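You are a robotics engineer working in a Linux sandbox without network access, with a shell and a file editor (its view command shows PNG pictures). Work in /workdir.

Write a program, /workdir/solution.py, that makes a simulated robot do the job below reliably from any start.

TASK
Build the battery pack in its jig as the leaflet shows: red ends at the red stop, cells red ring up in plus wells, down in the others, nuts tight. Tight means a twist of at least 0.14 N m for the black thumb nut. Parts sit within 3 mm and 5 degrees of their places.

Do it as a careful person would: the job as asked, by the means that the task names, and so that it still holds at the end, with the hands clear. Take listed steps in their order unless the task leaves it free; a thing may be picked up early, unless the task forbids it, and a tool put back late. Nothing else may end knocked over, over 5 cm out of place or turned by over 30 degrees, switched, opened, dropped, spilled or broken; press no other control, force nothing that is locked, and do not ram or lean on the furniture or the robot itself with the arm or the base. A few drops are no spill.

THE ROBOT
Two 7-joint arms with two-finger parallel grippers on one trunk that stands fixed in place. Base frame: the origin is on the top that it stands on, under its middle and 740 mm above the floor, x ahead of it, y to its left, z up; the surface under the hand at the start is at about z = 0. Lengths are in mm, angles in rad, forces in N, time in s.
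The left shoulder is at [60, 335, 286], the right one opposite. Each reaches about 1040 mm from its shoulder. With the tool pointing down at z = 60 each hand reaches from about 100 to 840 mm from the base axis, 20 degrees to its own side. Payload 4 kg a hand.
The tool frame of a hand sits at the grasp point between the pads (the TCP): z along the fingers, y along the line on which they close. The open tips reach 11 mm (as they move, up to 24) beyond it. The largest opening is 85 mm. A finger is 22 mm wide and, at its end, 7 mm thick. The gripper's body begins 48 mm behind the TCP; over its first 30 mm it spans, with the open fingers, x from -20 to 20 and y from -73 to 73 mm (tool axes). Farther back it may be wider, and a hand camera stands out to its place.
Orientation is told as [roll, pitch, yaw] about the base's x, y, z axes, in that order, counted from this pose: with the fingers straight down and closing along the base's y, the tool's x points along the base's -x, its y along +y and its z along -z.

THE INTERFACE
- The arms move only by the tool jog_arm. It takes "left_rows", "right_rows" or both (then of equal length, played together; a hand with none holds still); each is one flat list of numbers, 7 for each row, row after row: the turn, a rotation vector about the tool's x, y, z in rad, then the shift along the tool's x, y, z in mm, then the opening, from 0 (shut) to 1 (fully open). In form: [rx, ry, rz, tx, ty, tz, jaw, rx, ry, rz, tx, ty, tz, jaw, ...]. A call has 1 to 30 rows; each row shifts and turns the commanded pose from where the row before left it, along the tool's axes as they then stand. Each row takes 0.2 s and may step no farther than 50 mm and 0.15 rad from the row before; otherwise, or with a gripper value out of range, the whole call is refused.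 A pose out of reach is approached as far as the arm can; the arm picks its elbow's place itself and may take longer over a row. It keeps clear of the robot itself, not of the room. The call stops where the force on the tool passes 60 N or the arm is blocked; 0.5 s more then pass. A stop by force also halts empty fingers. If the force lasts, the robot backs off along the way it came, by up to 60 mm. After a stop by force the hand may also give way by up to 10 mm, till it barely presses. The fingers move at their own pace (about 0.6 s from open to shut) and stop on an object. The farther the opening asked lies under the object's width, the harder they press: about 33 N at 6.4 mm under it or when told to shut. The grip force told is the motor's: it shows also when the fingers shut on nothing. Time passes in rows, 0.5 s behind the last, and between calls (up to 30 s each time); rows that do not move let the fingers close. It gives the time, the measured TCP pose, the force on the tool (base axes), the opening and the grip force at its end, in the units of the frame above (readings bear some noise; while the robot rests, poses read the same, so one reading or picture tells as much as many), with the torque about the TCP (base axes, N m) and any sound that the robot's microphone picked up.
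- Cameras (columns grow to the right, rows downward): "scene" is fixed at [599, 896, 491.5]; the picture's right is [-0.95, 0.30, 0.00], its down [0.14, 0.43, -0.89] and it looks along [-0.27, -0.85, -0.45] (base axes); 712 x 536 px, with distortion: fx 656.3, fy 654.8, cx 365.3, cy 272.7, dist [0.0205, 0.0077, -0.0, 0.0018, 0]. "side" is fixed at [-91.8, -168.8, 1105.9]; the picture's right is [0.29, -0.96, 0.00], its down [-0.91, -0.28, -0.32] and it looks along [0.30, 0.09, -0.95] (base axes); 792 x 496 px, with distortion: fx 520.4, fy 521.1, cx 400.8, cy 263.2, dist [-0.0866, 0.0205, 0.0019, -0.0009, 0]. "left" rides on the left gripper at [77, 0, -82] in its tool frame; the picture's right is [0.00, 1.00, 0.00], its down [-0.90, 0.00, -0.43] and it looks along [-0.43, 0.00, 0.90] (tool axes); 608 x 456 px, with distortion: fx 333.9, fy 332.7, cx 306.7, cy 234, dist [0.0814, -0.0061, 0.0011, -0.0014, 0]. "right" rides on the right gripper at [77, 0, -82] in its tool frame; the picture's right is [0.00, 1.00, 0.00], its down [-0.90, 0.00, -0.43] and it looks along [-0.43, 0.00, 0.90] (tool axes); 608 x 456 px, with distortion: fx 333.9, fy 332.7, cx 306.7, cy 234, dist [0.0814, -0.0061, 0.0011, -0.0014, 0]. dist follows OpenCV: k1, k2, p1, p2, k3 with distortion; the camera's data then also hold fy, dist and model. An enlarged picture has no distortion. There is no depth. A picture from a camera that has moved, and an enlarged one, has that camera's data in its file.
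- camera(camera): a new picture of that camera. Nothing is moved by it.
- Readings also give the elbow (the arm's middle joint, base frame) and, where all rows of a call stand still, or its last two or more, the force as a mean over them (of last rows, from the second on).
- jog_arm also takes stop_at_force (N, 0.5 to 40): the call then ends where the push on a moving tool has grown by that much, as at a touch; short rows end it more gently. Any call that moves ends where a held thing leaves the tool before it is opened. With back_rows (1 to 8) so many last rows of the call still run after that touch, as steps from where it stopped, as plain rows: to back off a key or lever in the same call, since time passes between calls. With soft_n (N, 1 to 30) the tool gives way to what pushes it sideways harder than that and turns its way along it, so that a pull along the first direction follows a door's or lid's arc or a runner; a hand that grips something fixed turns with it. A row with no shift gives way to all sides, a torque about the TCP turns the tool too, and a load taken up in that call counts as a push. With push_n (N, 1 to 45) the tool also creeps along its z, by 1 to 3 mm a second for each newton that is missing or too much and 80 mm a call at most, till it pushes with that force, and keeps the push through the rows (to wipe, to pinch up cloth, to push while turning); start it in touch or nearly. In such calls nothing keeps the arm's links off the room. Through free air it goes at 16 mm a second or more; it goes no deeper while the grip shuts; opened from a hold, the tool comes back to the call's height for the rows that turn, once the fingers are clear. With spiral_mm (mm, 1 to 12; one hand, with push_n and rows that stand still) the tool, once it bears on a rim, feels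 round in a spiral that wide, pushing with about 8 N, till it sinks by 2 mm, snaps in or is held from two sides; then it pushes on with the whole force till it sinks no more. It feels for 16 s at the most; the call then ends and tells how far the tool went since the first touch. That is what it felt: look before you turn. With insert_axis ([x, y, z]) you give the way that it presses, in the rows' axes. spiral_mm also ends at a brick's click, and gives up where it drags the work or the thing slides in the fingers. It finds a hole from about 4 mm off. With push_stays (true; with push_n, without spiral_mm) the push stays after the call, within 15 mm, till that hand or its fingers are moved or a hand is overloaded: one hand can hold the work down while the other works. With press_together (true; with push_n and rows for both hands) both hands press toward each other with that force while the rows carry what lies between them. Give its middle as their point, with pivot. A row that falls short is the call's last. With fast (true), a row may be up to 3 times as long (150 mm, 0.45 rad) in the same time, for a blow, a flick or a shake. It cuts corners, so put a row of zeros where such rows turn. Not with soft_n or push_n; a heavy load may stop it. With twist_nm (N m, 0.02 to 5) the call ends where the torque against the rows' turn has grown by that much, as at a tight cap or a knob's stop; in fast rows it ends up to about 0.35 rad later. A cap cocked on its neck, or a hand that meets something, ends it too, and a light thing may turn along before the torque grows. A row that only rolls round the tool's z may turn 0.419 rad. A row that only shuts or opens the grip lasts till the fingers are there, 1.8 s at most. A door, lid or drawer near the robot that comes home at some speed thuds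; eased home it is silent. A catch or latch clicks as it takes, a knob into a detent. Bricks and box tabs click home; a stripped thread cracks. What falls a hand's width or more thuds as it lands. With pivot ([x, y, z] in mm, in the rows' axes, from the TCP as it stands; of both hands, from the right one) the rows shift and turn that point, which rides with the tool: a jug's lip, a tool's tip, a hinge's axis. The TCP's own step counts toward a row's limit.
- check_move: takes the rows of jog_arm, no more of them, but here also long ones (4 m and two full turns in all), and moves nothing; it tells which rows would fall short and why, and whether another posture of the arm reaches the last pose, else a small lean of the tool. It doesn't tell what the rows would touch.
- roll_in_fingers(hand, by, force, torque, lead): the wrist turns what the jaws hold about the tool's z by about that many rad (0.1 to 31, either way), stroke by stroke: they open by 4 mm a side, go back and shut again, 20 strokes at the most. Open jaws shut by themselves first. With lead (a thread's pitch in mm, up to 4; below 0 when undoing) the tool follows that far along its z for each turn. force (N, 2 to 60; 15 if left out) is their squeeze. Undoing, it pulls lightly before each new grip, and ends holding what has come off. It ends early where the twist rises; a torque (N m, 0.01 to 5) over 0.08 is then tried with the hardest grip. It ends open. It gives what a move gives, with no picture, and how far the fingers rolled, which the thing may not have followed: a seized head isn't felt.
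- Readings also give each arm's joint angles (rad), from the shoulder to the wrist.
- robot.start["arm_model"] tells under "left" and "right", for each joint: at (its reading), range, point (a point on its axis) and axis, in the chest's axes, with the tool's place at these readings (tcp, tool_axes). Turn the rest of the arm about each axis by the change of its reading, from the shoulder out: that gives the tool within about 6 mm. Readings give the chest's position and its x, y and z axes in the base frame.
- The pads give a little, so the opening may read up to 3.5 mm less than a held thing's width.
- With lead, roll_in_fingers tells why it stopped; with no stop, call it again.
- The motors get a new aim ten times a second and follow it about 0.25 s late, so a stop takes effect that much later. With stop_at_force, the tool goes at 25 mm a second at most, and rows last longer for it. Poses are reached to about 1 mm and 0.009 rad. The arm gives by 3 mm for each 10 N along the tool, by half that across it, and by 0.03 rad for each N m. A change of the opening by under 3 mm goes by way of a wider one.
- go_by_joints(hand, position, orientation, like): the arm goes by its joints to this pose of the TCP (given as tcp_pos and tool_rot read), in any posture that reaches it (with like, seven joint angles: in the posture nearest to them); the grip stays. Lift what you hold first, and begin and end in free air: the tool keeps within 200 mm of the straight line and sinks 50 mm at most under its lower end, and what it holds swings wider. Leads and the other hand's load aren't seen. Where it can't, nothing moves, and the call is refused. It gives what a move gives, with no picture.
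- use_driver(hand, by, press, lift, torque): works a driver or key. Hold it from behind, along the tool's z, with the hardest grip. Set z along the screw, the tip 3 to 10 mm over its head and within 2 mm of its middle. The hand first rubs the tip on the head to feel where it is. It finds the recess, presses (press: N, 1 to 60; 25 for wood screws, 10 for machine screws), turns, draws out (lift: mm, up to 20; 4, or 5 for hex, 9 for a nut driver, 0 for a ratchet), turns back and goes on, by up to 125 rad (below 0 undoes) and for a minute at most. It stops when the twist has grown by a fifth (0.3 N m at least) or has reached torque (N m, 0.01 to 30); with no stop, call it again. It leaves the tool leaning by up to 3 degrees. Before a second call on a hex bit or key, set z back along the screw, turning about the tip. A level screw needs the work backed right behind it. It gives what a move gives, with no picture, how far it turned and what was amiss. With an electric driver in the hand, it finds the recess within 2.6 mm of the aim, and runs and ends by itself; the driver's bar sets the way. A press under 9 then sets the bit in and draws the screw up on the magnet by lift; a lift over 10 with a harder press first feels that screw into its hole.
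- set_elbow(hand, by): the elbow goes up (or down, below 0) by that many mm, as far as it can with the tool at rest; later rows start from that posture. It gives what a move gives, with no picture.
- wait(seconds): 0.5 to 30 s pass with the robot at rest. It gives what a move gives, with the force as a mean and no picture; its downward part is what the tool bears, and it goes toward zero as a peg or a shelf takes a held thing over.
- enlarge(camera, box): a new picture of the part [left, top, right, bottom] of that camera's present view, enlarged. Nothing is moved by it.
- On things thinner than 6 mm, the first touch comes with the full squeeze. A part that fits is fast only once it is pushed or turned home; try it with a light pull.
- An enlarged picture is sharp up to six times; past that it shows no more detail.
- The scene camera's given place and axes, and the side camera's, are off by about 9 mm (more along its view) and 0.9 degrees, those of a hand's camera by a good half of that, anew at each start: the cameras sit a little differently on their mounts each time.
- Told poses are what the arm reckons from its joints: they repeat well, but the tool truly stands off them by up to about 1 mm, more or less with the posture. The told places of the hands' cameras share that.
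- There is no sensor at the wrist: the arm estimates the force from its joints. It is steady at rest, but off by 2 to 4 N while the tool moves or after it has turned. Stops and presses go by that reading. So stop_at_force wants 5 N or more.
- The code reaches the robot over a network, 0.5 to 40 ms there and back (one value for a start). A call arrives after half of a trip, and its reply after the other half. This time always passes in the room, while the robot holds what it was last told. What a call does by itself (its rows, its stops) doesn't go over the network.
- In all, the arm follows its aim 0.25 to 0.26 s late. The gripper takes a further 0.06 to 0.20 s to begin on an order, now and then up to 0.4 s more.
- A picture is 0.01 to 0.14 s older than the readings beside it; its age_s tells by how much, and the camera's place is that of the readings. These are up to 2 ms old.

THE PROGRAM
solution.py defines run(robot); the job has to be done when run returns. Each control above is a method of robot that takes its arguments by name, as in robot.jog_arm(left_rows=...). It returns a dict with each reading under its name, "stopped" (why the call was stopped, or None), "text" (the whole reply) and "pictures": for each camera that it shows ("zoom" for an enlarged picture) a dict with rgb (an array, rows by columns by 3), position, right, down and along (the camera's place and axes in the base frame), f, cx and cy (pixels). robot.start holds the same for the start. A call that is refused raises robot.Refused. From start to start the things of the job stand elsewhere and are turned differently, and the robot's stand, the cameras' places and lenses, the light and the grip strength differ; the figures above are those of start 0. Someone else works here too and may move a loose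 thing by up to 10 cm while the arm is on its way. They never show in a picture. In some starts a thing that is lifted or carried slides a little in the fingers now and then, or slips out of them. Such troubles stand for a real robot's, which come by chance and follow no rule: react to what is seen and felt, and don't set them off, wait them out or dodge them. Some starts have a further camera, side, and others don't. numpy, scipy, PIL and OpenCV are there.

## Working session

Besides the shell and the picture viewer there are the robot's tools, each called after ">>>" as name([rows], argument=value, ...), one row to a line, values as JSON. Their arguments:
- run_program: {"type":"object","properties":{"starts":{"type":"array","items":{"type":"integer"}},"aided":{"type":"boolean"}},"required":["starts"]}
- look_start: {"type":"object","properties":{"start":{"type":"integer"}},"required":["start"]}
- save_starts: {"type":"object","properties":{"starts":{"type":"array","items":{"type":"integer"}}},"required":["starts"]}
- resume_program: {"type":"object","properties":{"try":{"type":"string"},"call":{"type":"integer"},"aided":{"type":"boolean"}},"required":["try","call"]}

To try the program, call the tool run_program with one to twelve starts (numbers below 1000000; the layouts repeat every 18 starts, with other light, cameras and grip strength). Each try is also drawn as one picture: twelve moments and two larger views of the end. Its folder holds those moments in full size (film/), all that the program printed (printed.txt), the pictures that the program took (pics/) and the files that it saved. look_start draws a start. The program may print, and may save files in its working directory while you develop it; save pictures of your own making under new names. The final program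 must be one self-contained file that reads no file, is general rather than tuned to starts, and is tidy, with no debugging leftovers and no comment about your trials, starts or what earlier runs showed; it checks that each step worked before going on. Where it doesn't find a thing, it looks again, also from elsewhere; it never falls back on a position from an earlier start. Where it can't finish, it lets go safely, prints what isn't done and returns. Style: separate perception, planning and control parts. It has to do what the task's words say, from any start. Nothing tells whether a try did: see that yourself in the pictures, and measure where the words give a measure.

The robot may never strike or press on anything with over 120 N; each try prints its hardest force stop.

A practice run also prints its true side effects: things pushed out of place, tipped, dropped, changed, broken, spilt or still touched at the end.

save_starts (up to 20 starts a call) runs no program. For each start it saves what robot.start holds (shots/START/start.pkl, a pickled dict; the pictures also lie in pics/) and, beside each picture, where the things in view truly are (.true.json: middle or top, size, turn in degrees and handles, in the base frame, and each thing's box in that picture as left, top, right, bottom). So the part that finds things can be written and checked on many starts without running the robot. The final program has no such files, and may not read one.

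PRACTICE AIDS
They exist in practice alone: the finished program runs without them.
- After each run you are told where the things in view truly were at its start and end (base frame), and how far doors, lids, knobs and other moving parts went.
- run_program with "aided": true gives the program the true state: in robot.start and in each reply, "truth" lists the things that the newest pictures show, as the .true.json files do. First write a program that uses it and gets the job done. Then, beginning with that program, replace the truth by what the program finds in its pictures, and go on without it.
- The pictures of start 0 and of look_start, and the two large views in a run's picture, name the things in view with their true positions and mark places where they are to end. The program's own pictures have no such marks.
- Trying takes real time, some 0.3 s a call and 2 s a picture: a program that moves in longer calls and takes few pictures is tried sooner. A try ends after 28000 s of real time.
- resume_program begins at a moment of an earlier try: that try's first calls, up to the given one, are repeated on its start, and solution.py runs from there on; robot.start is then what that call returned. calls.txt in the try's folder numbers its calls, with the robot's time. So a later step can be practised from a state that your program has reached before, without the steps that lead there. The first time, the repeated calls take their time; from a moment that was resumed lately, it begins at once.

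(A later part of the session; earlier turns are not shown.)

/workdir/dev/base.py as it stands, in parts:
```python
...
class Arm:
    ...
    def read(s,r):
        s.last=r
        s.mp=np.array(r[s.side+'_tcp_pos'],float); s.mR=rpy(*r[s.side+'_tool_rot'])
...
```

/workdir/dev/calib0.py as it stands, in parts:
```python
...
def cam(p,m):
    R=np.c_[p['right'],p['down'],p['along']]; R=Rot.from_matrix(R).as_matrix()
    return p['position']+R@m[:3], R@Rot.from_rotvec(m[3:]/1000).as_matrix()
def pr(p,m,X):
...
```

```bash
cd /workdir; cat > tmp/t.py <<'E'
import pickle,numpy as np,cv2,json,glob
np.set_printoptions(precision=2,suppress=True,linewidth=150)
for s in range(38):
    d=pickle.load(open(f'shots/{s}/start.pkl','rb')); o=[]
    for c in ('left','right','scene'):
        im=cv2.GaussianBlur(d['pictures'][c]['rgb'].astype(np.float32),(0,0),1)+1
        r,g,b=im[...,0],im[...,1],im[...,2]
        m=(r/g<.85)&(b/g>.75)&(b/g<1.5)&(g>20)
        o.append(f"{m.mean():.2f} {np.median(im[m],0).round()} n={np.std((d['pictures'][c]['rgb']-im)[m][:,1]):.1f}")
    print(s,len(d['pictures']),' | '.join(o),d['left_tcp_pos'])
E
python3 tmp/t.py
```

```text
0 4 0.40 [53. 80. 78.] n=1.3 | 0.34 [50. 74. 71.] n=1.9 | 0.39 [44. 70. 70.] n=1.8 [423.6, 178.1, 338.5]
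1 4 0.50 [50. 77. 76.] n=0.9 | 0.45 [51. 79. 79.] n=1.9 | 0.33 [48. 73. 71.] n=2.3 [389.0, 442.5, 317.5]
2 4 0.42 [58. 88. 91.] n=1.4 | 0.38 [45. 75. 81.] n=1.9 | 0.46 [39. 63. 65.] n=1.5 [424.5, 176.5, 338.0]
3 4 0.38 [62. 97. 99.] n=2.6 | 0.37 [52. 79. 80.] n=2.0 | 0.33 [ 56.  95. 100.] n=1.7 [463.4, 284.9, 293.0]
4 4 0.53 [63. 94. 92.] n=1.3 | 0.50 [ 59.  97. 100.] n=2.2 | 0.27 [56. 87. 86.] n=1.7 [460.1, 595.2, 248.9]
5 4 0.32 [52. 78. 75.] n=1.8 | 0.66 [51. 76. 74.] n=1.4 | 0.30 [43. 68. 67.] n=2.2 [473.8, 266.2, 277.3]
6 4 0.32 [39. 62. 60.] n=1.7 | 0.59 [47. 72. 69.] n=1.1 | 0.27 [46. 74. 73.] n=2.3 [543.3, 18.6, 342.8]
7 4 0.45 [45. 70. 70.] n=1.3 | 0.42 [41. 65. 70.] n=1.3 | 0.34 [47. 70. 69.] n=1.9 [417.4, 192.7, 278.7]
8 4 0.42 [45. 73. 69.] n=1.3 | 0.48 [49. 77. 75.] n=1.3 | 0.35 [60. 90. 82.] n=2.0 [523.2, 253.7, 270.3]
9 4 0.66 [41. 68. 76.] n=1.7 | 0.44 [49. 75. 74.] n=2.2 | 0.34 [54. 83. 83.] n=1.5 [468.0, 536.1, 298.5]
10 4 0.41 [46. 76. 80.] n=1.3 | 0.47 [52. 83. 87.] n=2.3 | 0.34 [59. 92. 94.] n=2.6 [427.3, 336.1, 260.3]
11 4 0.43 [48. 74. 77.] n=1.5 | 0.62 [53. 82. 86.] n=1.0 | 0.32 [58. 88. 89.] n=1.6 [542.9, -24.8, 298.6]
12 4 0.45 [53. 79. 77.] n=2.0 | 0.33 [45. 68. 68.] n=1.5 | 0.36 [54. 81. 77.] n=1.4 [538.5, 73.5, 317.9]
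13 4 0.38 [48. 72. 66.] n=1.4 | 0.40 [52. 79. 75.] n=2.1 | 0.41 [63. 94. 89.] n=1.4 [388.6, 246.3, 332.1]
14 4 0.49 [46. 72. 68.] n=1.5 | 0.41 [51. 77. 72.] n=2.4 | 0.27 [49. 76. 74.] n=2.3 [444.7, 524.5, 271.8]
15 4 0.41 [49. 74. 71.] n=1.8 | 0.45 [46. 70. 70.] n=2.1 | 0.32 [43. 64. 61.] n=2.2 [454.8, 298.3, 332.9]
16 4 0.46 [ 65. 102. 102.] n=1.9 | 0.48 [52. 83. 84.] n=2.1 | 0.37 [61. 95. 94.] n=2.0 [290.1, 746.2, 281.9]
17 4 0.49 [58. 89. 88.] n=1.1 | 0.53 [47. 72. 71.] n=1.6 | 0.31 [48. 72. 72.] n=2.0 [373.1, -47.7, 331.5]
18 4 0.46 [43. 72. 74.] n=1.1 | 0.39 [42. 69. 72.] n=1.9 | 0.30 [53. 82. 81.] n=1.7 [472.9, 267.8, 251.6]
19 4 0.42 [57. 88. 85.] n=2.1 | 0.43 [50. 74. 71.] n=1.5 | 0.35 [55. 86. 84.] n=2.0 [495.9, 383.5, 321.9]
20 4 0.46 [57. 82. 81.] n=1.3 | 0.40 [46. 70. 69.] n=1.3 | 0.41 [60. 93. 94.] n=2.0 [505.0, 200.6, 284.4]
21 4 0.38 [61. 97. 94.] n=2.7 | 0.40 [48. 73. 71.] n=1.8 | 0.29 [53. 84. 81.] n=1.6 [407.3, 213.5, 314.7]
22 4 0.49 [48. 76. 75.] n=1.6 | 0.46 [47. 75. 76.] n=2.6 | 0.33 [53. 85. 85.] n=2.2 [422.2, 518.3, 288.1]
23 4 0.36 [46. 74. 75.] n=1.3 | 0.65 [38. 66. 69.] n=1.2 | 0.33 [48. 74. 75.] n=1.3 [476.6, 259.7, 346.3]
24 4 0.45 [59. 92. 97.] n=2.3 | 0.56 [53. 86. 93.] n=2.1 | 0.26 [54. 87. 93.] n=1.9 [376.2, -11.0, 263.8]
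25 4 0.45 [45. 70. 68.] n=1.5 | 0.39 [51. 77. 77.] n=2.2 | 0.39 [49. 76. 77.] n=1.5 [425.5, 172.1, 258.7]
26 4 0.38 [54. 83. 79.] n=1.4 | 0.42 [50. 73. 70.] n=1.3 | 0.34 [58. 86. 81.] n=2.2 [427.6, 170.6, 279.3]
27 4 0.42 [49. 76. 74.] n=1.3 | 0.49 [54. 83. 81.] n=1.8 | 0.27 [52. 78. 74.] n=1.8 [444.3, 472.3, 282.8]
28 4 0.38 [42. 67. 68.] n=1.6 | 0.45 [43. 67. 69.] n=1.1 | 0.34 [52. 79. 80.] n=2.4 [507.8, 367.2, 317.6]
29 4 0.42 [45. 68. 64.] n=1.3 | 0.47 [47. 69. 64.] n=1.2 | 0.26 [60. 87. 82.] n=1.8 [540.1, -61.0, 289.7]
30 4 0.45 [46. 71. 64.] n=1.5 | 0.41 [35. 54. 50.] n=1.4 | 0.33 [56. 83. 76.] n=1.9 [369.0, 72.3, 344.9]
31 4 0.40 [47. 72. 71.] n=1.7 | 0.41 [45. 71. 71.] n=1.6 | 0.33 [50. 74. 74.] n=1.4 [378.1, 261.1, 338.3]
32 4 0.49 [58. 87. 81.] n=1.1 | 0.43 [50. 74. 68.] n=1.3 | 0.27 [53. 79. 74.] n=2.1 [464.8, 589.9, 283.6]
33 4 0.44 [39. 64. 71.] n=1.4 | 0.43 [43. 67. 69.] n=2.2 | 0.31 [46. 73. 75.] n=2.5 [383.4, 254.5, 320.3]
34 4 0.50 [ 59.  98. 102.] n=1.6 | 0.43 [52. 81. 83.] n=1.3 | 0.38 [58. 90. 92.] n=2.1 [288.1, 747.2, 242.0]
35 4 0.49 [50. 78. 81.] n=1.6 | 0.55 [41. 67. 70.] n=1.3 | 0.39 [46. 72. 73.] n=1.5 [375.4, -24.5, 351.8]
36 4 0.43 [46. 69. 66.] n=1.0 | 0.34 [39. 61. 59.] n=1.7 | 0.40 [50. 77. 73.] n=1.6 [456.6, 294.1, 336.3]
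37 4 0.53 [54. 85. 85.] n=1.4 | 0.46 [55. 86. 85.] n=1.8 | 0.27 [60. 90. 87.] n=1.9 [447.6, 439.4, 256.7]
```

```bash
cd /workdir; cat > tmp/t.py <<'E'
import pickle,numpy as np,cv2,json,glob
W=800
P1=np.full((W,W,3),255,np.uint8);P2=P1.copy()
rng=np.random.default_rng(0)
for s in range(38):
    d=pickle.load(open(f'shots/{s}/start.pkl','rb'))
    for c in ('left','right'):
        im=cv2.GaussianBlur(d['pictures'][c]['rgb'].astype(np.float32),(0,0),.8)
        r,g,b=im[...,0]+1,im[...,1]+1,im[...,2]+1
        m=(r/g<.8)&(b/g>.8)&(b/g<1.3)&(g>20)
        im=im*[50,77,76]/np.median(im[m],0)
        flat=np.abs(cv2.morphologyEx(im,cv2.MORPH_GRADIENT,np.ones((3,3)))).max(2)<14
        px=im[:290][flat[:290]]; l=np.log(px+6); a=l[:,0]-l[:,1]; bb=l[:,2]-l[:,1]; v=np.log(px.max(1)+6)
        keep=(np.hypot(a+.2,bb)>.3)|(rng.random(len(a))<.03)
        px,a,bb,v=px[keep],a[keep],bb[keep],v[keep]
        x=((a+1.2)/2.8*W).astype(int).clip(0,W-1); y=((1.0-bb)/2*W).astype(int).clip(0,W-1); z=((5.6-v)/3.2*W).astype(int).clip(0,W-1)
        col=(255*(px.clip(0,255)/255)**.7)[:,::-1]
        P1[y,x]=col;P2[z,x]=col
for t in np.arange(-1.2,1.6,.2):
    x=int((t+1.2)/2.8*W)
    for P in(P1,P2): P[::4,x]=0; cv2.putText(P,'%.1f'%t,(x,W-5),0,.4,(0,0,0))
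for t in np.arange(-.8,1,.2):
    y=int((1-t)/2*W); P1[y,::4]=0; cv2.putText(P1,'%.1f'%t,(0,y),0,.4,(0,0,0))
for t in np.arange(2.6,5.6,.2):
    y=int((5.6-t)/3.2*W); P2[y,::4]=0; cv2.putText(P2,'%.1f'%t,(0,y),0,.4,(0,0,0))
cv2.imwrite('tmp/m1.png',np.hstack([P1,P2]))
E
python3 tmp/t.py
```

```text
(no output)
```

View /workdir/tmp/m1.png

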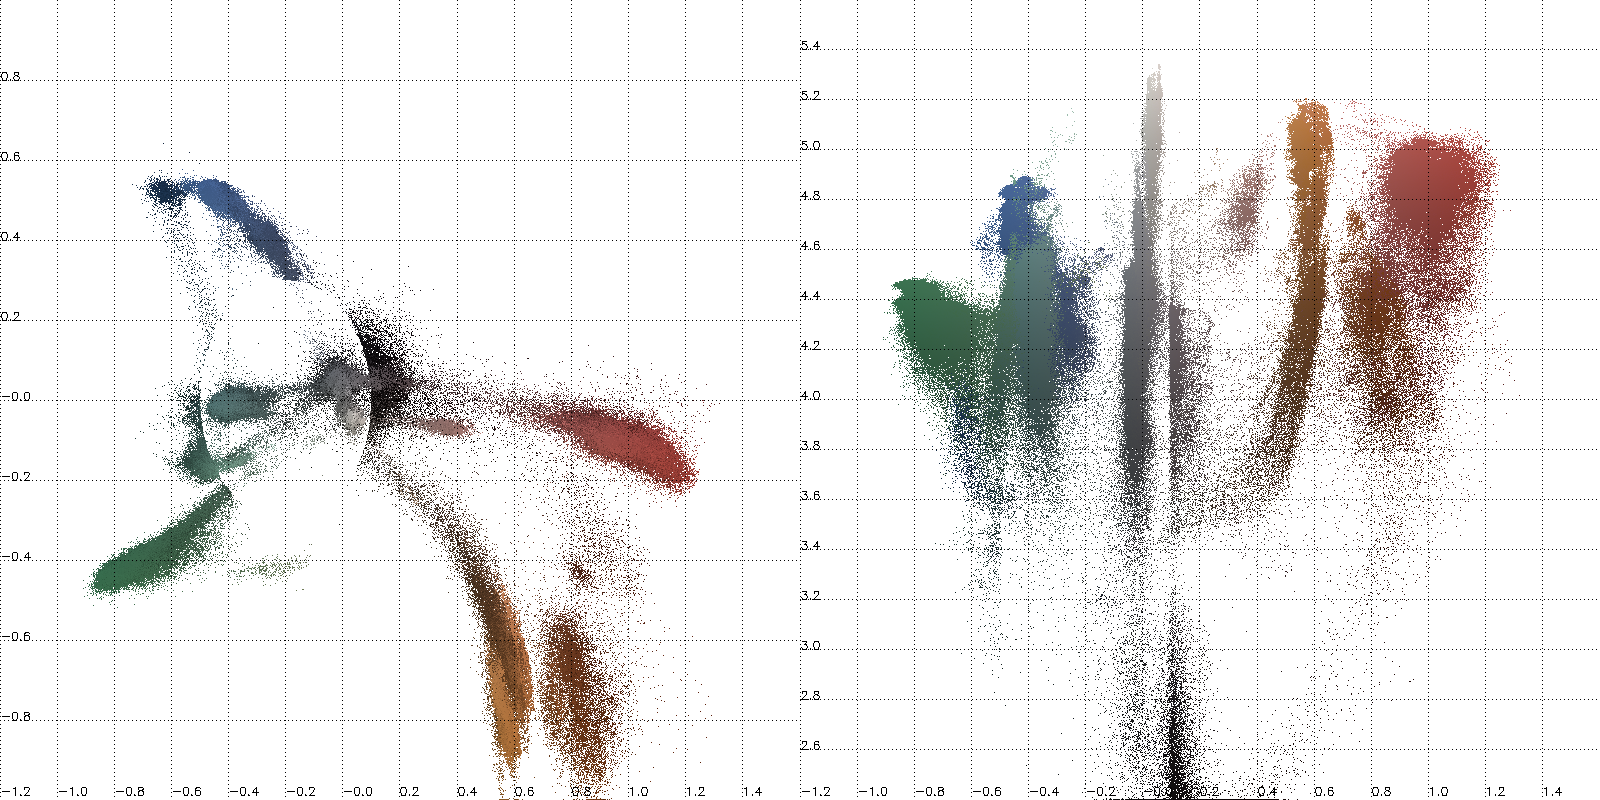

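```bash
cd /workdir; mkdir -p src; cat > src/10_geometry.py <<'E'
import itertools
import math
from dataclasses import dataclass, field

import cv2
import numpy as np
from scipy.spatial.transform import Rotation

# =============================================================================
# Geometry. Lengths are mm, angles rad; a pose is a 4 x 4 matrix.
# =============================================================================

X, Y, Z = np.eye(3)
PI = math.pi


def unit(v):
    v = np.asarray(v, float)
    return v / np.maximum(np.linalg.norm(v, axis=-1, keepdims=True), 1e-12)


def norm(v):
    return float(np.linalg.norm(v))


def wrap(angle):
    return (angle + PI) % (2 * PI) - PI


def pose(rotation=None, at=(0, 0, 0)):
    result = np.eye(4)
    if rotation is not None:
        result[:3, :3] = rotation
    result[:3, 3] = at
    return result


def shift(x, y=None, z=None):
    return pose(at=x if y is None else (x, y, z))


def rotation_of(vector):
    return cv2.Rodrigues(np.asarray(vector, float).reshape(3, 1))[0]


def vector_of(rotation):
    return Rotation.from_matrix(rotation[:3, :3]).as_rotvec()


def turn(axis, angle):
    return pose(rotation_of(np.asarray(axis, float) * angle))


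def inv(a):
    return pose(a[:3, :3].T, -a[:3, :3].T @ a[:3, 3])


def carry(a, points):
    return np.asarray(points, float) @ a[:3, :3].T + a[:3, 3]


def between(a, b):
    """Shift and rotation vector, in base axes, that take pose a to pose b."""
    return np.r_[b[:3, 3] - a[:3, 3], vector_of(b[:3, :3] @ a[:3, :3].T)]


def moved(a, step):
    """The inverse of between: pose a shifted, and turned about its own origin."""
    return pose(rotation_of(step[3:]) @ a[:3, :3], a[:3, 3] + step[:3])


def swing(a, b):
    """The shortest rotation that takes direction a to direction b."""
    axis = np.cross(a, b)
    if norm(axis) < 1e-6 and np.dot(a, b) < 0:
        return rotation_of(PI * unit(np.cross(a, X if abs(a[0]) < 0.9 else Y)))
    return rotation_of(unit(axis) * math.atan2(norm(axis), np.dot(a, b)))


def heading(a):
    return math.atan2(a[1, 0], a[0, 0])


def ray_of(angle):
    return np.array([math.cos(angle), math.sin(angle), 0.0])


TABLE, GREY, DARK, WHITE, RED, ORANGE, COPPER, BLUE, MINT, GREEN, OTHER = range(11)


@dataclass
class Solid:
    """A box or a cylinder along its z. Marks are paint or holes: seen, never bumped."""
    pose: np.ndarray
    half: tuple
    round: bool
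    colour: int
    mark: bool = False


def box(xs, ys, zs, colour=OTHER, mark=False):
    spans = np.array([(-s, s) if np.isscalar(s) else s for s in (xs, ys, zs)], float)
    return Solid(shift(spans.mean(1)), np.abs(spans[:, 1] - spans[:, 0]) / 2, False, colour, mark)


def rod(start, end, radius, colour=OTHER, mark=False):
    start, end = np.array(start, float), np.array(end, float)
    frame = pose(swing(Z, unit(end - start)), (start + end) / 2)
    return Solid(frame, (radius, radius, norm(end - start) / 2), True, colour, mark)


def peg(x, y, zs, radius, colour=OTHER, mark=False):
    return rod((x, y, zs[0]), (x, y, zs[1]), radius, colour, mark)


def spot(centre, normal, radius, colour):
    centre = np.array(centre, float)
    return rod(centre, centre + 0.02 * np.array(normal), radius, colour, True)


def patch(xs, ys, z, colour):
    return box(xs, ys, (z - 0.02, z + 0.02), colour, True)


def placed(frame, solids):
    return [Solid(frame @ s.pose, s.half, s.round, s.colour, s.mark) for s in solids]


class Shape:
    """A union of solids, with ray casts, distances and sample points."""

    def __init__(self, solids):
        self.solids = list(solids)
        poses = np.array([s.pose for s in self.solids]).reshape(-1, 4, 4)
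        self.axes, self.centres = poses[:, :3, :3], poses[:, :3, 3]
        self.half = np.array([s.half for s in self.solids], float).reshape(-1, 3)
        self.round = np.array([s.round for s in self.solids], bool)
        self.colours = np.array([s.colour for s in self.solids], int)
        self.reach = np.linalg.norm(self.half, axis=1)
        self.bulk = [s for s in self.solids if not s.mark]

    def local(self, points, chosen):
        return (points[None] - self.centres[chosen, None]) @ self.axes[chosen]

    def cast(self, eye, rays, swell=0.0):
        """Range to, and index of, the first solid along each unit ray (inf and -1 for none)."""
        offsets = self.centres - eye
        along = offsets @ rays.T
        near = (offsets ** 2).sum(1)[:, None] - along ** 2 < (self.reach[:, None] + 2 * swell) ** 2
        solid, ray = np.nonzero(near)
        start = np.einsum("kj,kji->ki", -offsets, self.axes)[solid]
        way = np.einsum("nj,nji->ni", rays[ray], self.axes[solid])
        way[np.abs(way) < 1e-9] = 1e-9
        half = self.half[solid] + swell
        first, last = (-np.sign(way) * half - start) / way, (np.sign(way) * half - start) / way
        enter, leave = first.max(1), last.min(1)
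        tube = self.round[solid]
        a = (way[tube, :2] ** 2).sum(1)
        b = (way[tube, :2] * start[tube, :2]).sum(1)
        square = b * b - a * ((start[tube, :2] ** 2).sum(1) - half[tube, 0] ** 2)
        root = np.sqrt(np.maximum(square, 0))
        enter[tube] = np.where(square > 0, np.maximum(enter[tube], (-b - root) / a), np.inf)
        leave[tube] = np.minimum(leave[tube], (-b + root) / a)
        hit = np.nonzero((enter < leave) & (enter > 0))[0]
        hit = hit[np.argsort(-enter[hit])]
        ranges, index = np.full(len(rays), np.inf), np.full(len(rays), -1)
        ranges[ray[hit]], index[ray[hit]] = enter[hit], solid[hit]
        return ranges, index

    def distance(self, points, within=60.0):
        """Signed distance of each point to the shape, cut off at within."""
        low, high = points.min(0), points.max(0)
        outside = np.maximum(np.maximum(low - self.centres, self.centres - high), 0)
        chosen = np.linalg.norm(outside, axis=1) < self.reach + within
        if not chosen.any():
            return np.full(len(points), within)
        local = self.local(points, chosen)
        over = np.abs(local) - self.half[chosen, None]
        tube = self.round[chosen]
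        over[tube, :, 0] = np.hypot(local[tube, :, 0], local[tube, :, 1]) - self.half[chosen][tube, :1]
        over[tube, :, 1] = -1e3
        gaps = np.sqrt((np.maximum(over, 0) ** 2).sum(2)) + np.minimum(over.max(2), 0)
        return np.minimum(gaps.min(0), within)

    def skin(self, spacing):
        """Points spread over the surface."""
        found = []
        for s in self.bulk:
            ticks = [np.linspace(-h, h, int(math.ceil(2 * h / spacing)) + 1) for h in s.half]
            grid = np.array(list(itertools.product(*ticks)))
            grid = grid[(np.abs(grid) > np.array(s.half) - 1e-6).any(1)]
            if s.round:
                scale = np.abs(grid[:, :2]).max(1) / np.maximum(np.hypot(grid[:, 0], grid[:, 1]), 1e-9)
                grid[:, :2] *= scale[:, None]
            found.append(carry(s.pose, grid))
        return np.vstack(found)

    def edges(self, eye, spacing):
        """Points on all edges and on the cylinders' outlines as seen from eye, with tangents."""
        points, tangents = [], []

        def line(solid, a, b):
            count = max(2, round(norm(b - a) / spacing))
            points.append(carry(solid.pose, a + np.outer((np.arange(count) + 0.5) / count, b - a)))
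            tangents.append(np.tile(solid.pose[:3, :3] @ unit(b - a), (count, 1)))

        for s in self.solids:
            half = np.array(s.half)
            thin = half < 0.05
            if s.round:
                count = max(12, round(2 * PI * half[0] / spacing))
                angles = np.arange(count) * 2 * PI / count
                ring = np.c_[np.cos(angles), np.sin(angles), np.zeros(count)]
                for end in (1,) if thin[2] else (1, -1):
                    points.append(carry(s.pose, ring * half[0] + end * half[2] * Z))
                    tangents.append(np.cross(Z, ring) @ s.pose[:3, :3].T)
                seen = carry(inv(s.pose), eye)
                if not thin[2] and norm(seen[:2]) > half[0]:
                    for side in (1, -1):
                        rim = half[0] * ray_of(math.atan2(seen[1], seen[0])
                                               + side * math.acos(half[0] / norm(seen[:2])))
                        line(s, rim - half[2] * Z, rim + half[2] * Z)
                continue
            for axis in np.nonzero(~thin)[0]:
                signs = [(0,) if i == axis else (1,) if thin[i] else (1, -1) for i in range(3)]
                for corner in itertools.product(*signs):
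                    run = np.eye(3)[axis] * half[axis]
                    line(s, half * corner - run, half * corner + run)
        return np.vstack(points), np.vstack(tangents)


E
cat > src/30_vision.py <<'E'
# =============================================================================
# Perception: pictures, colours, and fitting shapes to them
# =============================================================================

TABLE_RGB = np.array([50.0, 77.0, 76.0])

# Per colour, in a picture balanced on the table top: log(R/G), log(B/G) and
# log brightness as (mean, spread), and the correlation of the first two.
PALETTE = [
    (TABLE, (-0.38, 0.07), (-0.01, 0.04), (4.35, 0.30), 0.0),
    (GREY, (-0.02, 0.06), (0.04, 0.035), (4.45, 0.25), 0.0),
    (DARK, (0.0, 0.10), (0.02, 0.07), (3.55, 0.38), 0.0),
    (WHITE, (0.03, 0.05), (-0.05, 0.035), (4.95, 0.35), 0.0),
    (RED, (0.95, 0.22), (-0.10, 0.09), (4.75, 0.40), -0.5),
    (ORANGE, (0.55, 0.10), (-0.65, 0.20), (4.80, 0.45), -0.5),
    (COPPER, (0.85, 0.14), (-0.65, 0.22), (4.30, 0.45), -0.3),
    (BLUE, (-0.45, 0.17), (0.48, 0.10), (4.60, 0.45), -0.4),
    (MINT, (-0.42, 0.10), (-0.15, 0.04), (4.65, 0.35), 0.2),
    (GREEN, (-0.70, 0.15), (-0.37, 0.08), (4.30, 0.30), 0.8),
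]


def colour_odds(rgb):
    """Probability of each colour (last axis) for balanced RGB values."""
    logs = np.log(np.maximum(rgb, 0) + np.float32(6))
    features = logs[..., 0] - logs[..., 1], logs[..., 2] - logs[..., 1], logs.max(-1)
    odds = np.full(rgb.shape[:-1] + (OTHER + 1,), 0.3, np.float32)
    for colour, *bells, link in PALETTE:
        a, b, v = [(f - np.float32(mean)) / np.float32(spread) for f, (mean, spread) in zip(features, bells)]
        if colour == DARK:
            v = np.maximum(v, 0)
        squares = (a * a + b * b - 2 * link * a * b) / (1 - link * link) + v * v
        volume = math.prod(spread for _, spread in bells) * math.sqrt(1 - link * link)
        odds[..., colour] = (1 + squares / 10) ** -6.5 / volume
    return odds / odds.sum(-1, keepdims=True)


def table_tone(rgb):
    """The table top's colour in a picture, or None where too little of it shows."""
    small = cv2.resize(rgb.astype(np.float32), None, fx=0.25, fy=0.25, interpolation=cv2.INTER_AREA) + 1
    red, blue = small[..., 0] / small[..., 1], small[..., 2] / small[..., 1]
    teal = (red > 0.5) & (red < 0.8) & (blue > 0.85) & (blue < 1.25) & (small[..., 1] > 30)
    return np.median(small[teal], axis=0) - 1 if teal.mean() > 0.1 else None


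class View:
    """An undistorted, colour-balanced picture with its camera's pose."""

    def __init__(self, picture, tone, mount=None, station=None):
        self.focal = np.array([picture["f"], picture.get("fy", picture["f"])], float)
        self.centre = np.array([picture["cx"], picture["cy"]], float)
        rgb = np.asarray(picture["rgb"], np.float32)
        if picture.get("dist") is not None:
            matrix = np.vstack([np.c_[np.diag(self.focal), self.centre], Z])
            rgb = cv2.undistort(rgb, matrix, np.asarray(picture["dist"], float))
        self.rgb = rgb * (TABLE_RGB / tone).astype(np.float32)
        self.size = np.array(rgb.shape[1::-1])
        axes = Rotation.from_matrix(np.c_[picture["right"], picture["down"], picture["along"]]).as_matrix()
        self.told = pose(axes, picture["position"])
        self.pose = self.told if mount is None else self.told @ mount
        self.station = station
        self.blockers = Shape([])
        self._blurred, self._odds = {}, None

    @property
    def eye(self):
        return self.pose[:3, 3]

    @property
    def odds(self):
        if self._odds is None:
            self._odds = colour_odds(self.blurred(1.0))
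        return self._odds

    def blurred(self, sigma):
        if sigma not in self._blurred:
            self._blurred[sigma] = cv2.GaussianBlur(self.rgb, (0, 0), sigma)
        return self._blurred[sigma]

    def project(self, points):
        local = carry(inv(self.pose), points)
        return local[..., :2] / np.maximum(local[..., 2:], 1.0) * self.focal + self.centre

    def rays(self, pixels):
        flat = (np.asarray(pixels, float) - self.centre) / self.focal
        return unit(np.concatenate([flat, np.ones_like(flat[..., :1])], -1)) @ self.pose[:3, :3].T

    def at_height(self, pixels, z):
        rays = self.rays(pixels)
        return self.eye + rays * ((z - self.eye[2]) / np.minimum(rays[..., 2:], -0.02))

    def scale(self, point):
        """Pixels for each mm at a point."""
        return self.focal[0] / max((point - self.eye) @ self.pose[:3, 2], 20.0)

    def holds(self, pixels, rim=1.0):
        return ((pixels >= rim) & (pixels <= self.size - 1 - rim)).all(-1)

    def cast(self, shape, where, pixels):
        return shape.cast(carry(inv(where), self.eye), self.rays(pixels) @ where[:3, :3])


@dataclass
class Guess:
    """A shape's pose to be fitted, with its spread along and about the axes of frame."""
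    shape: Shape
    pose: np.ndarray
    spread: tuple
    frame: np.ndarray = field(default_factory=lambda: np.eye(4))
    support: float = 0.0
    count: int = 0
    doubt: np.ndarray = None


def visible_edges(view, guess, others):
    """Edge points of a guess that show as a change of colour: points, normals, colours on both sides."""
    shape, where = guess.shape, guess.pose
    scale = view.scale(where[:3, 3])
    points, tangents = shape.edges(carry(inv(where), view.eye), max(0.8, 6 / scale))
    world = carry(where, points)
    pixels = view.project(world)
    keep = view.holds(pixels, 4)
    points, tangents, world, pixels = points[keep], tangents[keep], world[keep], pixels[keep]
    normals = unit(view.project(world + tangents @ where[:3, :3].T * 0.1) - pixels)[:, ::-1] * [1, -1]
    ranges = np.linalg.norm(world - view.eye, axis=1)
    palette = np.r_[shape.colours, -1]
    sides = [view.cast(shape, where, pixels + normals * step) for step in (-0.3, 0.3, -2.0, 2.0)]
    colours = [palette[index] for _, index in sides]
    nearest = np.minimum(sides[0][0], sides[1][0])
    keep = (np.abs(nearest - ranges) < 0.3 + 3 / scale) & (colours[0] != colours[1])
    keep &= (colours[0] == colours[2]) & (colours[1] == colours[3])
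    keep &= view.blockers.cast(view.eye, view.rays(pixels), 0.8)[0] > ranges - 1
    for other in others:
        keep &= view.cast(other.shape, other.pose, pixels)[0] > ranges - 1
    return points[keep], normals[keep], colours[0][keep], colours[1][keep]


def find_edges(view, pixels, normals, before, after, span):
    """Searches along each normal for the edge between two colours (-1: any but the other one)."""
    step = max(0.5, span / 14)
    pad = math.ceil(2.0 / step) if step < 1.5 else 2
    count = math.ceil(span / step) + pad + 1
    offsets = np.arange(-count, count + 1) * step
    line = pixels[:, None] + offsets[:, None] * normals[:, None]
    image = view.blurred(0.7 if step < 1.5 else 1.5)
    profile = 0
    for aside in (-1.5, 0, 1.5):
        spots = (line + aside * (normals[:, None, ::-1] * [1, -1])).astype(np.float32)
        profile = profile + cv2.remap(image, spots, None, cv2.INTER_CUBIC, borderMode=cv2.BORDER_REPLICATE) / 3
    slope = np.linalg.norm(profile[:, 2:] - profile[:, :-2], axis=2) / min(2 * step, 2.0)
    slope = np.pad(slope, ((0, 0), (1, 1)))
    odds = colour_odds(profile)
    odds[..., ORANGE] = odds[..., COPPER] = odds[..., ORANGE] + odds[..., COPPER]
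    odds[..., DARK] += 0.3 * odds[..., GREY]
    odds[..., GREY] += 0.3 * (odds[..., DARK] + odds[..., WHITE])
    odds[..., OTHER] = 0.5
    rows = np.arange(len(pixels))

    def fits(colour, opposite):
        own = odds[rows, :, np.where(colour < 0, opposite, colour)]
        return np.clip(np.where(colour[:, None] < 0, 1 - own, own), 0, 1) + 0.08

    inner = slice(pad, -pad)
    peak = (slope >= np.roll(slope, 1, 1)) & (slope >= np.roll(slope, -1, 1)) & (slope > 1.3)
    agree = fits(before, after)[:, :-2 * pad] * fits(after, before)[:, 2 * pad:]
    score = (peak * np.sqrt(slope))[:, inner] * agree * np.exp(-0.7 * (offsets[inner] / span) ** 2)
    best = score.argmax(1) + pad
    left, top, right = (slope[rows, best + k] for k in (-1, 0, 1))
    found = offsets[best] + step * 0.5 * (left - right) / np.minimum(left - 2 * top + right, -1e-6)
    trust = np.minimum(1, top / 4) * np.minimum(1, 4 * agree[rows, best - pad]) * (score.max(1) > 0)
    return pixels + found[:, None] * normals, trust


def fit(guesses, views, span, wobble=(0.4, 0.001)):
    """Moves the guesses, and within wobble the cameras, until the shapes' edges lie on the
    pictures' edges. Span is how far off, in mm, the edges may lie to begin with."""
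    stations = list(dict.fromkeys(view.station for view in views))
    anchors = [next(v for v in views if v.station == s) for s in stations]
    movers = guesses + anchors
    priors = [m.pose.copy() for m in movers]
    weights = [np.kron(np.eye(2), g.frame[:3, :3].T) / np.array(g.spread)[:, None] for g in guesses]
    weights += [np.diag(1 / np.repeat(wobble, 3))] * len(anchors)
    size = 6 * len(movers)
    spans = [span / 2.2 ** k for k in range(6) if span / 2.2 ** k > 0.35] + [0.3, 0.3]
    for span in spans:
        matches = []
        for (g, guess), view in itertools.product(enumerate(guesses), views):
            points, normals, before, after = visible_edges(view, guess, [o for o in guesses if o is not guess])
            if len(points) >= 6:
                scale = view.scale(guess.pose[:3, 3])
                reach = max(2.0, span * scale)
                edges, trust = find_edges(view, view.project(carry(guess.pose, points)), normals, before, after, reach)
                noise = math.hypot(0.3, 0.06 * scale, 0.1 * reach) * math.sqrt(max(1, len(points) / 40))
                matches.append((g, view, points, normals, edges, trust, reach, noise))
        for softness in (1.0, 0.5, 0.3, 0.25):
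            normal, pull = np.zeros((size, size)), np.zeros(size)
            tally = np.zeros((len(guesses), 2))
            for m, (mover, prior, weight) in enumerate(zip(movers, priors, weights)):
                block = slice(6 * m, 6 * m + 6)
                normal[block, block] = weight.T @ weight
                pull[block] = normal[block, block] @ between(mover.pose, prior)
            for g, view, points, normals, edges, trust, reach, noise in matches:
                world = carry(guesses[g].pose, points)
                local = carry(inv(view.pose), world)
                miss = ((edges - view.project(world)) * normals).sum(1)
                slant = normals * view.focal / local[:, 2:]
                slant = np.c_[slant, -(slant * local[:, :2]).sum(1) / local[:, 2]] @ view.pose[:3, :3].T
                rows = np.c_[slant, np.cross(world - guesses[g].pose[:3, 3], slant),
                             -slant, -np.cross(world - view.eye, slant)]
                share = trust / (1 + (miss / (softness * reach)) ** 2) ** 2 / noise ** 2
                index = np.r_[6 * g + np.arange(6), 6 * (len(guesses) + stations.index(view.station)) + np.arange(6)]
                normal[np.ix_(index, index)] += rows.T @ (rows * share[:, None])
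                pull[index] += rows.T @ (share * miss)
                tally[g] += ((np.abs(miss) < 0.6 * reach) & (trust > 0.15)).sum(), len(miss)
            steps = np.linalg.solve(normal, pull).reshape(-1, 6)
            for guess, step in zip(guesses, steps):
                guess.pose = moved(guess.pose, step)
            for view in views:
                view.pose = moved(view.pose, steps[len(guesses) + stations.index(view.station)])
    doubt = np.linalg.inv(normal)
    for g, guess in enumerate(guesses):
        guess.count = int(tally[g, 0])
        guess.support = tally[g, 0] / max(tally[g, 1], 1)
        guess.doubt = np.sqrt(np.diag(doubt)[6 * g:6 * g + 6])
    return doubt


E
cat > dev/tools.py <<'E'
import pickle,glob,json,time,sys
np.set_printoptions(precision=2,suppress=True,linewidth=170)
def load(f): return pickle.load(open(f,'rb'))
def overlay(view,guesses,zoomf=1,gamma=.7):
    im=(255*(view.rgb.clip(0,255)/255)**gamma).astype(np.uint8)[:,:,::-1]
    im=cv2.resize(im,None,fx=zoomf,fy=zoomf,interpolation=cv2.INTER_CUBIC).copy()
    for g in guesses:
        pts=visible_edges(view,g,[o for o in guesses if o is not g])[0]
        for u in view.project(carry(g.pose,pts)): cv2.circle(im,tuple(np.round(((u+.5)*zoomf-.5)*16).astype(int).tolist()),12,(0,255,255),-1,cv2.LINE_AA,4)
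    return im
def sheet(ims,cols,out,scale=1):
    h=max(i.shape[0] for i in ims); w=max(i.shape[1] for i in ims); rows=-(-len(ims)//cols)
    M=np.zeros((h*rows,w*cols,3),np.uint8)
    for k,i in enumerate(ims): M[k//cols*h:k//cols*h+i.shape[0],k%cols*w:k%cols*w+i.shape[1]]=i
    cv2.imwrite(out,cv2.resize(M,None,fx=scale,fy=scale,interpolation=cv2.INTER_AREA))
def fit_dims(make,dims,free,groups,rounds=(2,1,.5,.3,.3),wobble=(.3,.001),verbose=True,mounts=None):
    """groups: list of [pose, spread, views]; fits dims + poses + station wobble (+ mounts by view.key)"""
    from scipy.optimize import least_squares
    dims=dict(dims); stations=list(dict.fromkeys(v.station for g in groups for v in g[2]))
    keys=list(mounts) if mounts else []
    base={id(v):v.pose.copy() for g in groups for v in g[2]}; p0=[g[0].copy() for g in groups]
    x=np.r_[[dims[k] for k in free],np.zeros(6*(len(groups)+len(stations)+len(keys)))]; nf=len(free); x0=x.copy()
    SC=np.array([1,1,1,.005,.005,.005])
    def setx(x):
        d=dict(dims); d.update(zip(free,x[:nf])); sh=make(d); t=x[nf:].reshape(-1,6)*SC
        for i,g in enumerate(groups):
            g[0]=moved(p0[i],t[i])
            for v in g[2]:
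                b=base[id(v)]
                if keys: b=b@moved(np.eye(4),t[len(groups)+len(stations)+keys.index(v.key)])
                v.pose=moved(b,t[len(groups)+stations.index(v.station)])
        return sh,t
    for span in rounds:
        sh,_=setx(x); M=[]
        for i,g in enumerate(groups):
            for v in g[2]:
                pts,nr,b,a=visible_edges(v,Guess(sh,g[0],None),[])
                if len(pts)<5: continue
                sc=v.scale(g[0][:3,3]); e,tr=find_edges(v,v.project(carry(g[0],pts)),nr,b,a,max(2,span*sc))
                loc=sh.local(pts,slice(None)); over=np.abs(loc)-sh.half[:,None]
                rad=np.hypot(loc[...,0],loc[...,1])-sh.half[:,:1]
                over[sh.round,:,0]=rad[sh.round]; over[sh.round,:,1]=rad[sh.round]
                srt=np.sort(np.abs(over),2); cost=srt[...,0]+srt[...,1]+10*np.maximum(over.max(2),0)-1e-3*np.arange(len(loc))[:,None]
                k=cost.argmin(0); M.append((i,v,k,loc[k,np.arange(len(k))]/sh.half[k],nr,e,np.sqrt(tr),sc))
        def res(x):
            sh,t=setx(x); out=[]
            for i,v,k,l,nr,e,tr,sc in M:
                p=np.einsum('nij,nj->ni',sh.axes[k],l*sh.half[k])+sh.centres[k]
                r=((v.project(carry(groups[i][0],p))-e)*nr).sum(1)/sc/(span/3)
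                out.append(tr*r/np.sqrt(1+r*r)*.5)
            out+=[t[i]/g[1] for i,g in enumerate(groups)]+[(t[len(groups):len(groups)+len(stations)]/np.repeat(wobble,3)).ravel(),(x[:nf]-x0[:nf])/3,(t[len(groups)+len(stations):]/np.repeat((8,.02),3)).ravel()]
            return np.concatenate(out)
        r=least_squares(res,x,max_nfev=6,diff_step=None); x=r.x
    sh,t=setx(x); sd=np.sqrt(np.diag(np.linalg.inv(r.jac.T@r.jac)))
    dims.update(zip(free,x[:nf]))
    if verbose: print(', '.join(f'{k}={dims[k]:.2f}({s:.2f})' for k,s in zip(free,sd)))
    for j,k in enumerate(keys): mounts[k]=mounts[k]@moved(np.eye(4),t[len(groups)+len(stations)+j])
    return dims,sh,t
E
cat > dev/m_jig.py <<'E'
for f in ('src/10_geometry.py','src/30_vision.py','dev/tools.py'): exec(open(f).read())
cal=load('tmp/calib0.pkl')
def make(d):
    s=[box(d['L'],d['W'],(7,8),GREY)]
    for sg,c in ((1,RED),(-1,WHITE)):
        s.append(box((sg*d['a'],sg*d['b']),d['w'],(8,d['h']),c))
        for t in (1,-1):
            s.append(box((sg*d['c'],sg*d['a']),(t*d['i'],t*d['w']),(8,d['h']),c))
            s.append(peg(sg*d['sx'],t*d['sy'],(8,d['sh']),d['sr'],DARK))
    return Shape(s)
dims=dict(L=127.5,W=41,a=93.6,b=105.6,c=75.6,w=24.6,i=16.6,h=26,sx=120.5,sy=34,sh=9,sr=4.6)
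out={}
for st in (0,18,36,54):
    views=[]; mounts={}
    for si,side in enumerate(('left','right')):
        tone=table_tone(cv2.imread(f'runs/005_start{st}/pics/000_{side}.png')[:,:,::-1])
        m=cal[st][si*6:si*6+6]; mounts[side]=pose(rotation_of(m[3:]/1000),m[:3])
        for f in sorted(glob.glob(f'runs/005_start{st}/{side}_jig*.pkl')):
            v=View(load(f),tone,mounts[side],side+f[-7]); v.key=side
            if v.scale(np.array([360,-10,8.]))>1.5: views.append(v)
    G=[[pose(None,(360,-10,0))@turn(Z,-PI/2),np.array([3,3,.2,.001,.001,.05]),views]]
    d,sh,t=fit_dims(make,dims,list(dims) if st==0 else [k for k in dims],G,rounds=(3,1.5,.7,.4,.3),wobble=(.3,.001),mounts=mounts); dims=d
    print(st,len(views),G[0][0][:3,3],[between(np.eye(4),m)*[1,1,1,1e3,1e3,1e3] for m in mounts.values()],t[1:-2].std(0)*[1,1,1,1e3,1e3,1e3],flush=True)
    out[st]=mounts
    if st==0: sheet([overlay(v,[Guess(sh,G[0][0],None)]) for v in views[::5][:6]],3,'tmp/m1.png')
pickle.dump(out,open('tmp/mounts.pkl','wb'))
E
time OMP_NUM_THREADS=1 python3 dev/m_jig.py
```

```text
L=127.87(0.34), W=41.85(0.11), a=94.30(0.25), b=107.07(0.29), c=76.66(0.21), w=23.26(0.06), i=17.00(0.05), h=23.65(0.06), sx=120.31(0.32), sy=34.09(0.09), sh=9.28(0.07), sr=4.00(0.02)
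0 32 [360.52  -9.28   0.12] [array([-3.65, -3.92, -5.06,  4.96,  7.22, -1.22]), array([-1.57,  1.96, -2.75,  4.31, -9.22,  4.24])] [0.07 0.15 0.21 0.22 0.34 0.5 ]
L=127.46(0.35), W=41.74(0.11), a=94.05(0.26), b=106.75(0.29), c=76.49(0.21), w=23.14(0.06), i=16.95(0.05), h=23.66(0.06), sx=120.01(0.33), sy=33.99(0.09), sh=9.18(0.07), sr=3.98(0.02)
18 32 [360.32 -10.58   0.13] [array([ 2.2 , -0.59, -6.99,  2.29, -1.9 ,  1.36]), array([ 1.06, -0.23, -7.51, -7.25, -4.28,  5.57])] [0.17 0.2  0.14 0.54 0.57 0.55]
L=127.81(0.35), W=41.84(0.11), a=94.31(0.26), b=107.02(0.29), c=76.70(0.21), w=23.26(0.06), i=16.97(0.05), h=23.69(0.06), sx=120.34(0.33), sy=34.04(0.09), sh=9.21(0.07), sr=3.98(0.02)
36 32 [360.2  -10.12   0.15] [array([  7.  ,  -3.23,   3.75, -11.85,  -2.97,   5.4 ]), array([-2.54,  0.59, -7.88, -6.54, -6.71,  5.17])] [0.17 0.16 0.15 0.42 0.48 0.56]
L=127.60(0.34), W=41.73(0.11), a=94.16(0.26), b=106.96(0.29), c=76.58(0.21), w=23.28(0.06), i=16.99(0.05), h=23.49(0.06), sx=120.21(0.33), sy=34.06(0.09), sh=9.20(0.06), sr=4.01(0.02)
54 32 [359.48 -10.04   0.15] [array([-2.58, -4.5 , -9.65, -0.91,  5.35, -0.94]), array([  2.64,  -1.75, -12.48,  -4.97,  -5.28,  -0.45])] [0.3  0.25 0.14 1.1  1.09 0.58]
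real	1m23.320s
user	1m22.446s
sys	0m0.588s
```

View /workdir/tmp/m1.png

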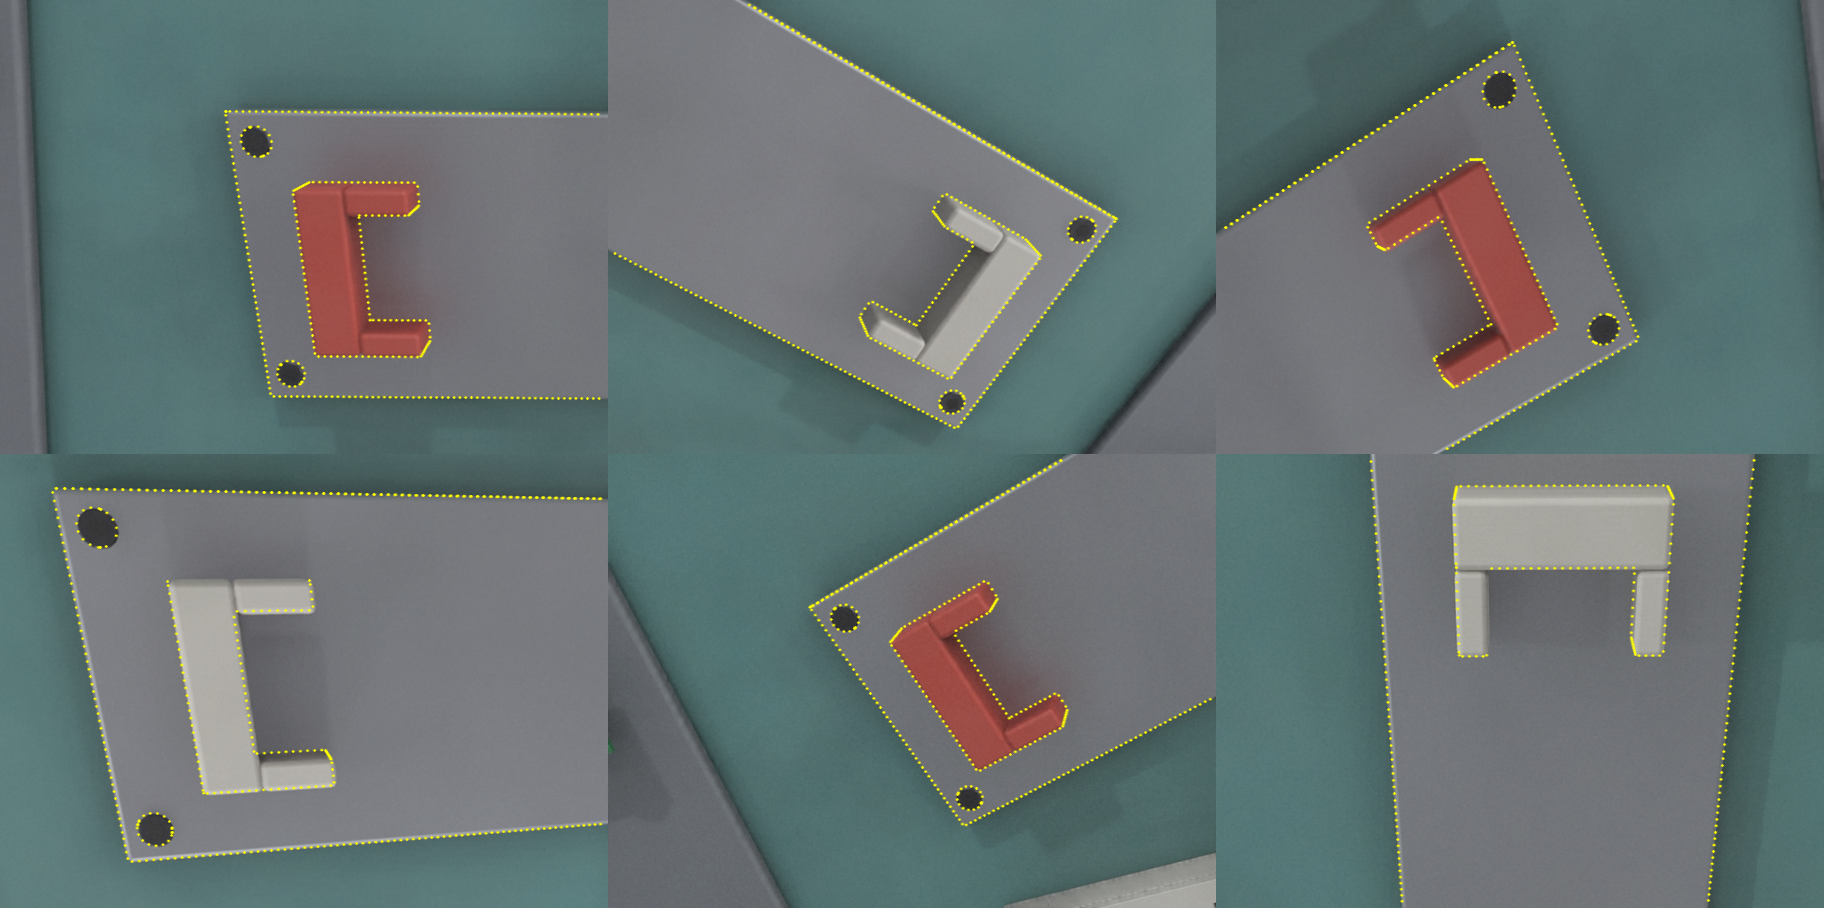

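```bash
cd /workdir; cat > dev/m_fing.py <<'E'
for f in ('src/10_geometry.py','src/30_vision.py','dev/tools.py'): exec(open(f).read())
M=load('tmp/mounts.pkl')
# nominal mount from data
R0=np.diag([-1.,1,-1]); acc=[]
for f in glob.glob('runs/005_start*/*_jig*_0.pkl'):
    p=load(f); r=p['reading']; s='left' if 'left_tcp_pos' in r else 'right'
    T=pose(Rotation.from_euler('xyz',r[s+'_tool_rot']).as_matrix()@R0,r[s+'_tcp_pos']); acc.append(inv(T)@pose(np.c_[p['right'],p['down'],p['along']],p['position']))
print(np.mean(acc,0).round(4).tolist(),np.std(acc,0).round(4).tolist())
a=math.atan2(-np.mean(acc,0)[0,2],np.mean(acc,0)[2,2]); print(a,math.degrees(a))
CAM=pose(np.array([[0,-math.cos(a),-math.sin(a)],[1,0,0],[0,-math.sin(a),math.cos(a)]]),(77,0,-82))
def make(d):
    s=[]
    for t in (1,-1):
        s+=[box(d['w'],(t*42.6,t*d['y1']),(d['z0'],d['z1']),DARK),box(d['w'],(t*d['y1'],t*d['y2']),(d['z0'],d['z1']),GREY),
            box(d['w2'],(t*42.6,t*d['y1']),(d['z1'],d['z2']),DARK),box(d['w2'],(t*d['y1'],t*d['y2']),(d['z1'],d['z2']),GREY),
            box(d['w3'],(t*d['y2'],t*d['y3']),(-40,d['z3']),DARK),box(d['w3'],(t*d['y4'],t*d['y2']),(-40,d['z0']),DARK)]
    return Shape(s)
dims=dict(w=11,y1=43.9,y2=50,z0=-26.5,z1=7,z2=11,w2=8,w3=7,y3=56,z3=2,y4=44)
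views=[]
for st in M:
    for side in ('left','right'):
        tone=table_tone(cv2.imread(f'runs/005_start{st}/pics/000_{side}.png')[:,:,::-1])
        for k in (0,6):
          for ab in 'ab':
            v=View(load(f'runs/005_start{st}/{side}_f{ab}{k}.pkl'),tone,None,f'{st}{side}{k}'); v.pose=CAM@M[st][side]; v.st=(st,side); views.append(v)
G=[[np.eye(4),np.array([.001]*3+[1e-6]*3),views]]
d,sh,t=fit_dims(make,dims,['w','y1','y2','z0','z2'],G,rounds=(2.5,1.5,.7,.4,.3,.2),wobble=(1,.004))
for v in views[::2]: print(v.station,between(CAM@M[v.st[0]][v.st[1]],v.pose)*[1,1,1,1e3,1e3,1e3])
sheet([overlay(v,[Guess(sh,G[0][0],None)]) for v in views[::5][:6]],3,'tmp/m1.png')
E
time OMP_NUM_THREADS=1 python3 dev/m_fing.py
```

```text
[[-0.0007, -0.9027, -0.4302, 76.828], [1.0, -0.0005, -0.0004, 0.0801], [0.0001, -0.4302, 0.9028, -81.9668], [0.0, 0.0, 0.0, 1.0]] [[0.0008, 0.0005, 0.001, 0.3194], [0.0, 0.0009, 0.0009, 0.2999], [0.001, 0.001, 0.0005, 0.1967], [0.0, 0.0, 0.0, 0.0]]
0.4447040027834876 25.479662492067852
w=11.06(0.01), y1=44.01(0.01), y2=49.03(0.01), z0=-26.96(0.02), z2=10.65(0.03)
0left0 [-1.32 -0.05  0.63 -0.15  3.22  0.38]
0left6 [-1.3  -0.11  0.61 -0.33  3.3   0.06]
0right0 [-1.39 -0.27  0.66 -0.31  3.81 -1.02]
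0right6 [-1.39 -0.27  0.64 -0.44  3.94 -0.96]
18left0 [-1.36 -0.89 -0.21 -2.25  3.58 -5.22]
18left6 [-1.4  -0.91 -0.2  -2.28  3.93 -5.39]
18right0 [-1.45 -0.16 -0.83 -0.85  3.8  -1.28]
18right6 [-1.47 -0.23 -0.87 -1.03  4.33 -1.3 ]
36left0 [-1.49 -0.36  0.34 -1.27  3.99 -1.92]
36left6 [-1.48 -0.41  0.31 -1.4   4.16 -2.26]
36right0 [-1.5  -0.33  0.08 -0.48  3.78 -3.44]
36right6 [-1.49 -0.33  0.09 -0.64  3.78 -3.45]
54left0 [-1.47 -0.55  0.96 -1.43  2.91 -5.62]
54left6 [-1.48 -0.58  0.93 -1.42  3.24 -5.77]
54right0 [-1.81 -0.42  0.1  -0.58  3.95 -4.46]
54right6 [-1.82 -0.45  0.07 -0.61  4.29 -4.43]
real	0m18.032s
user	0m17.538s
sys	0m0.403s
```

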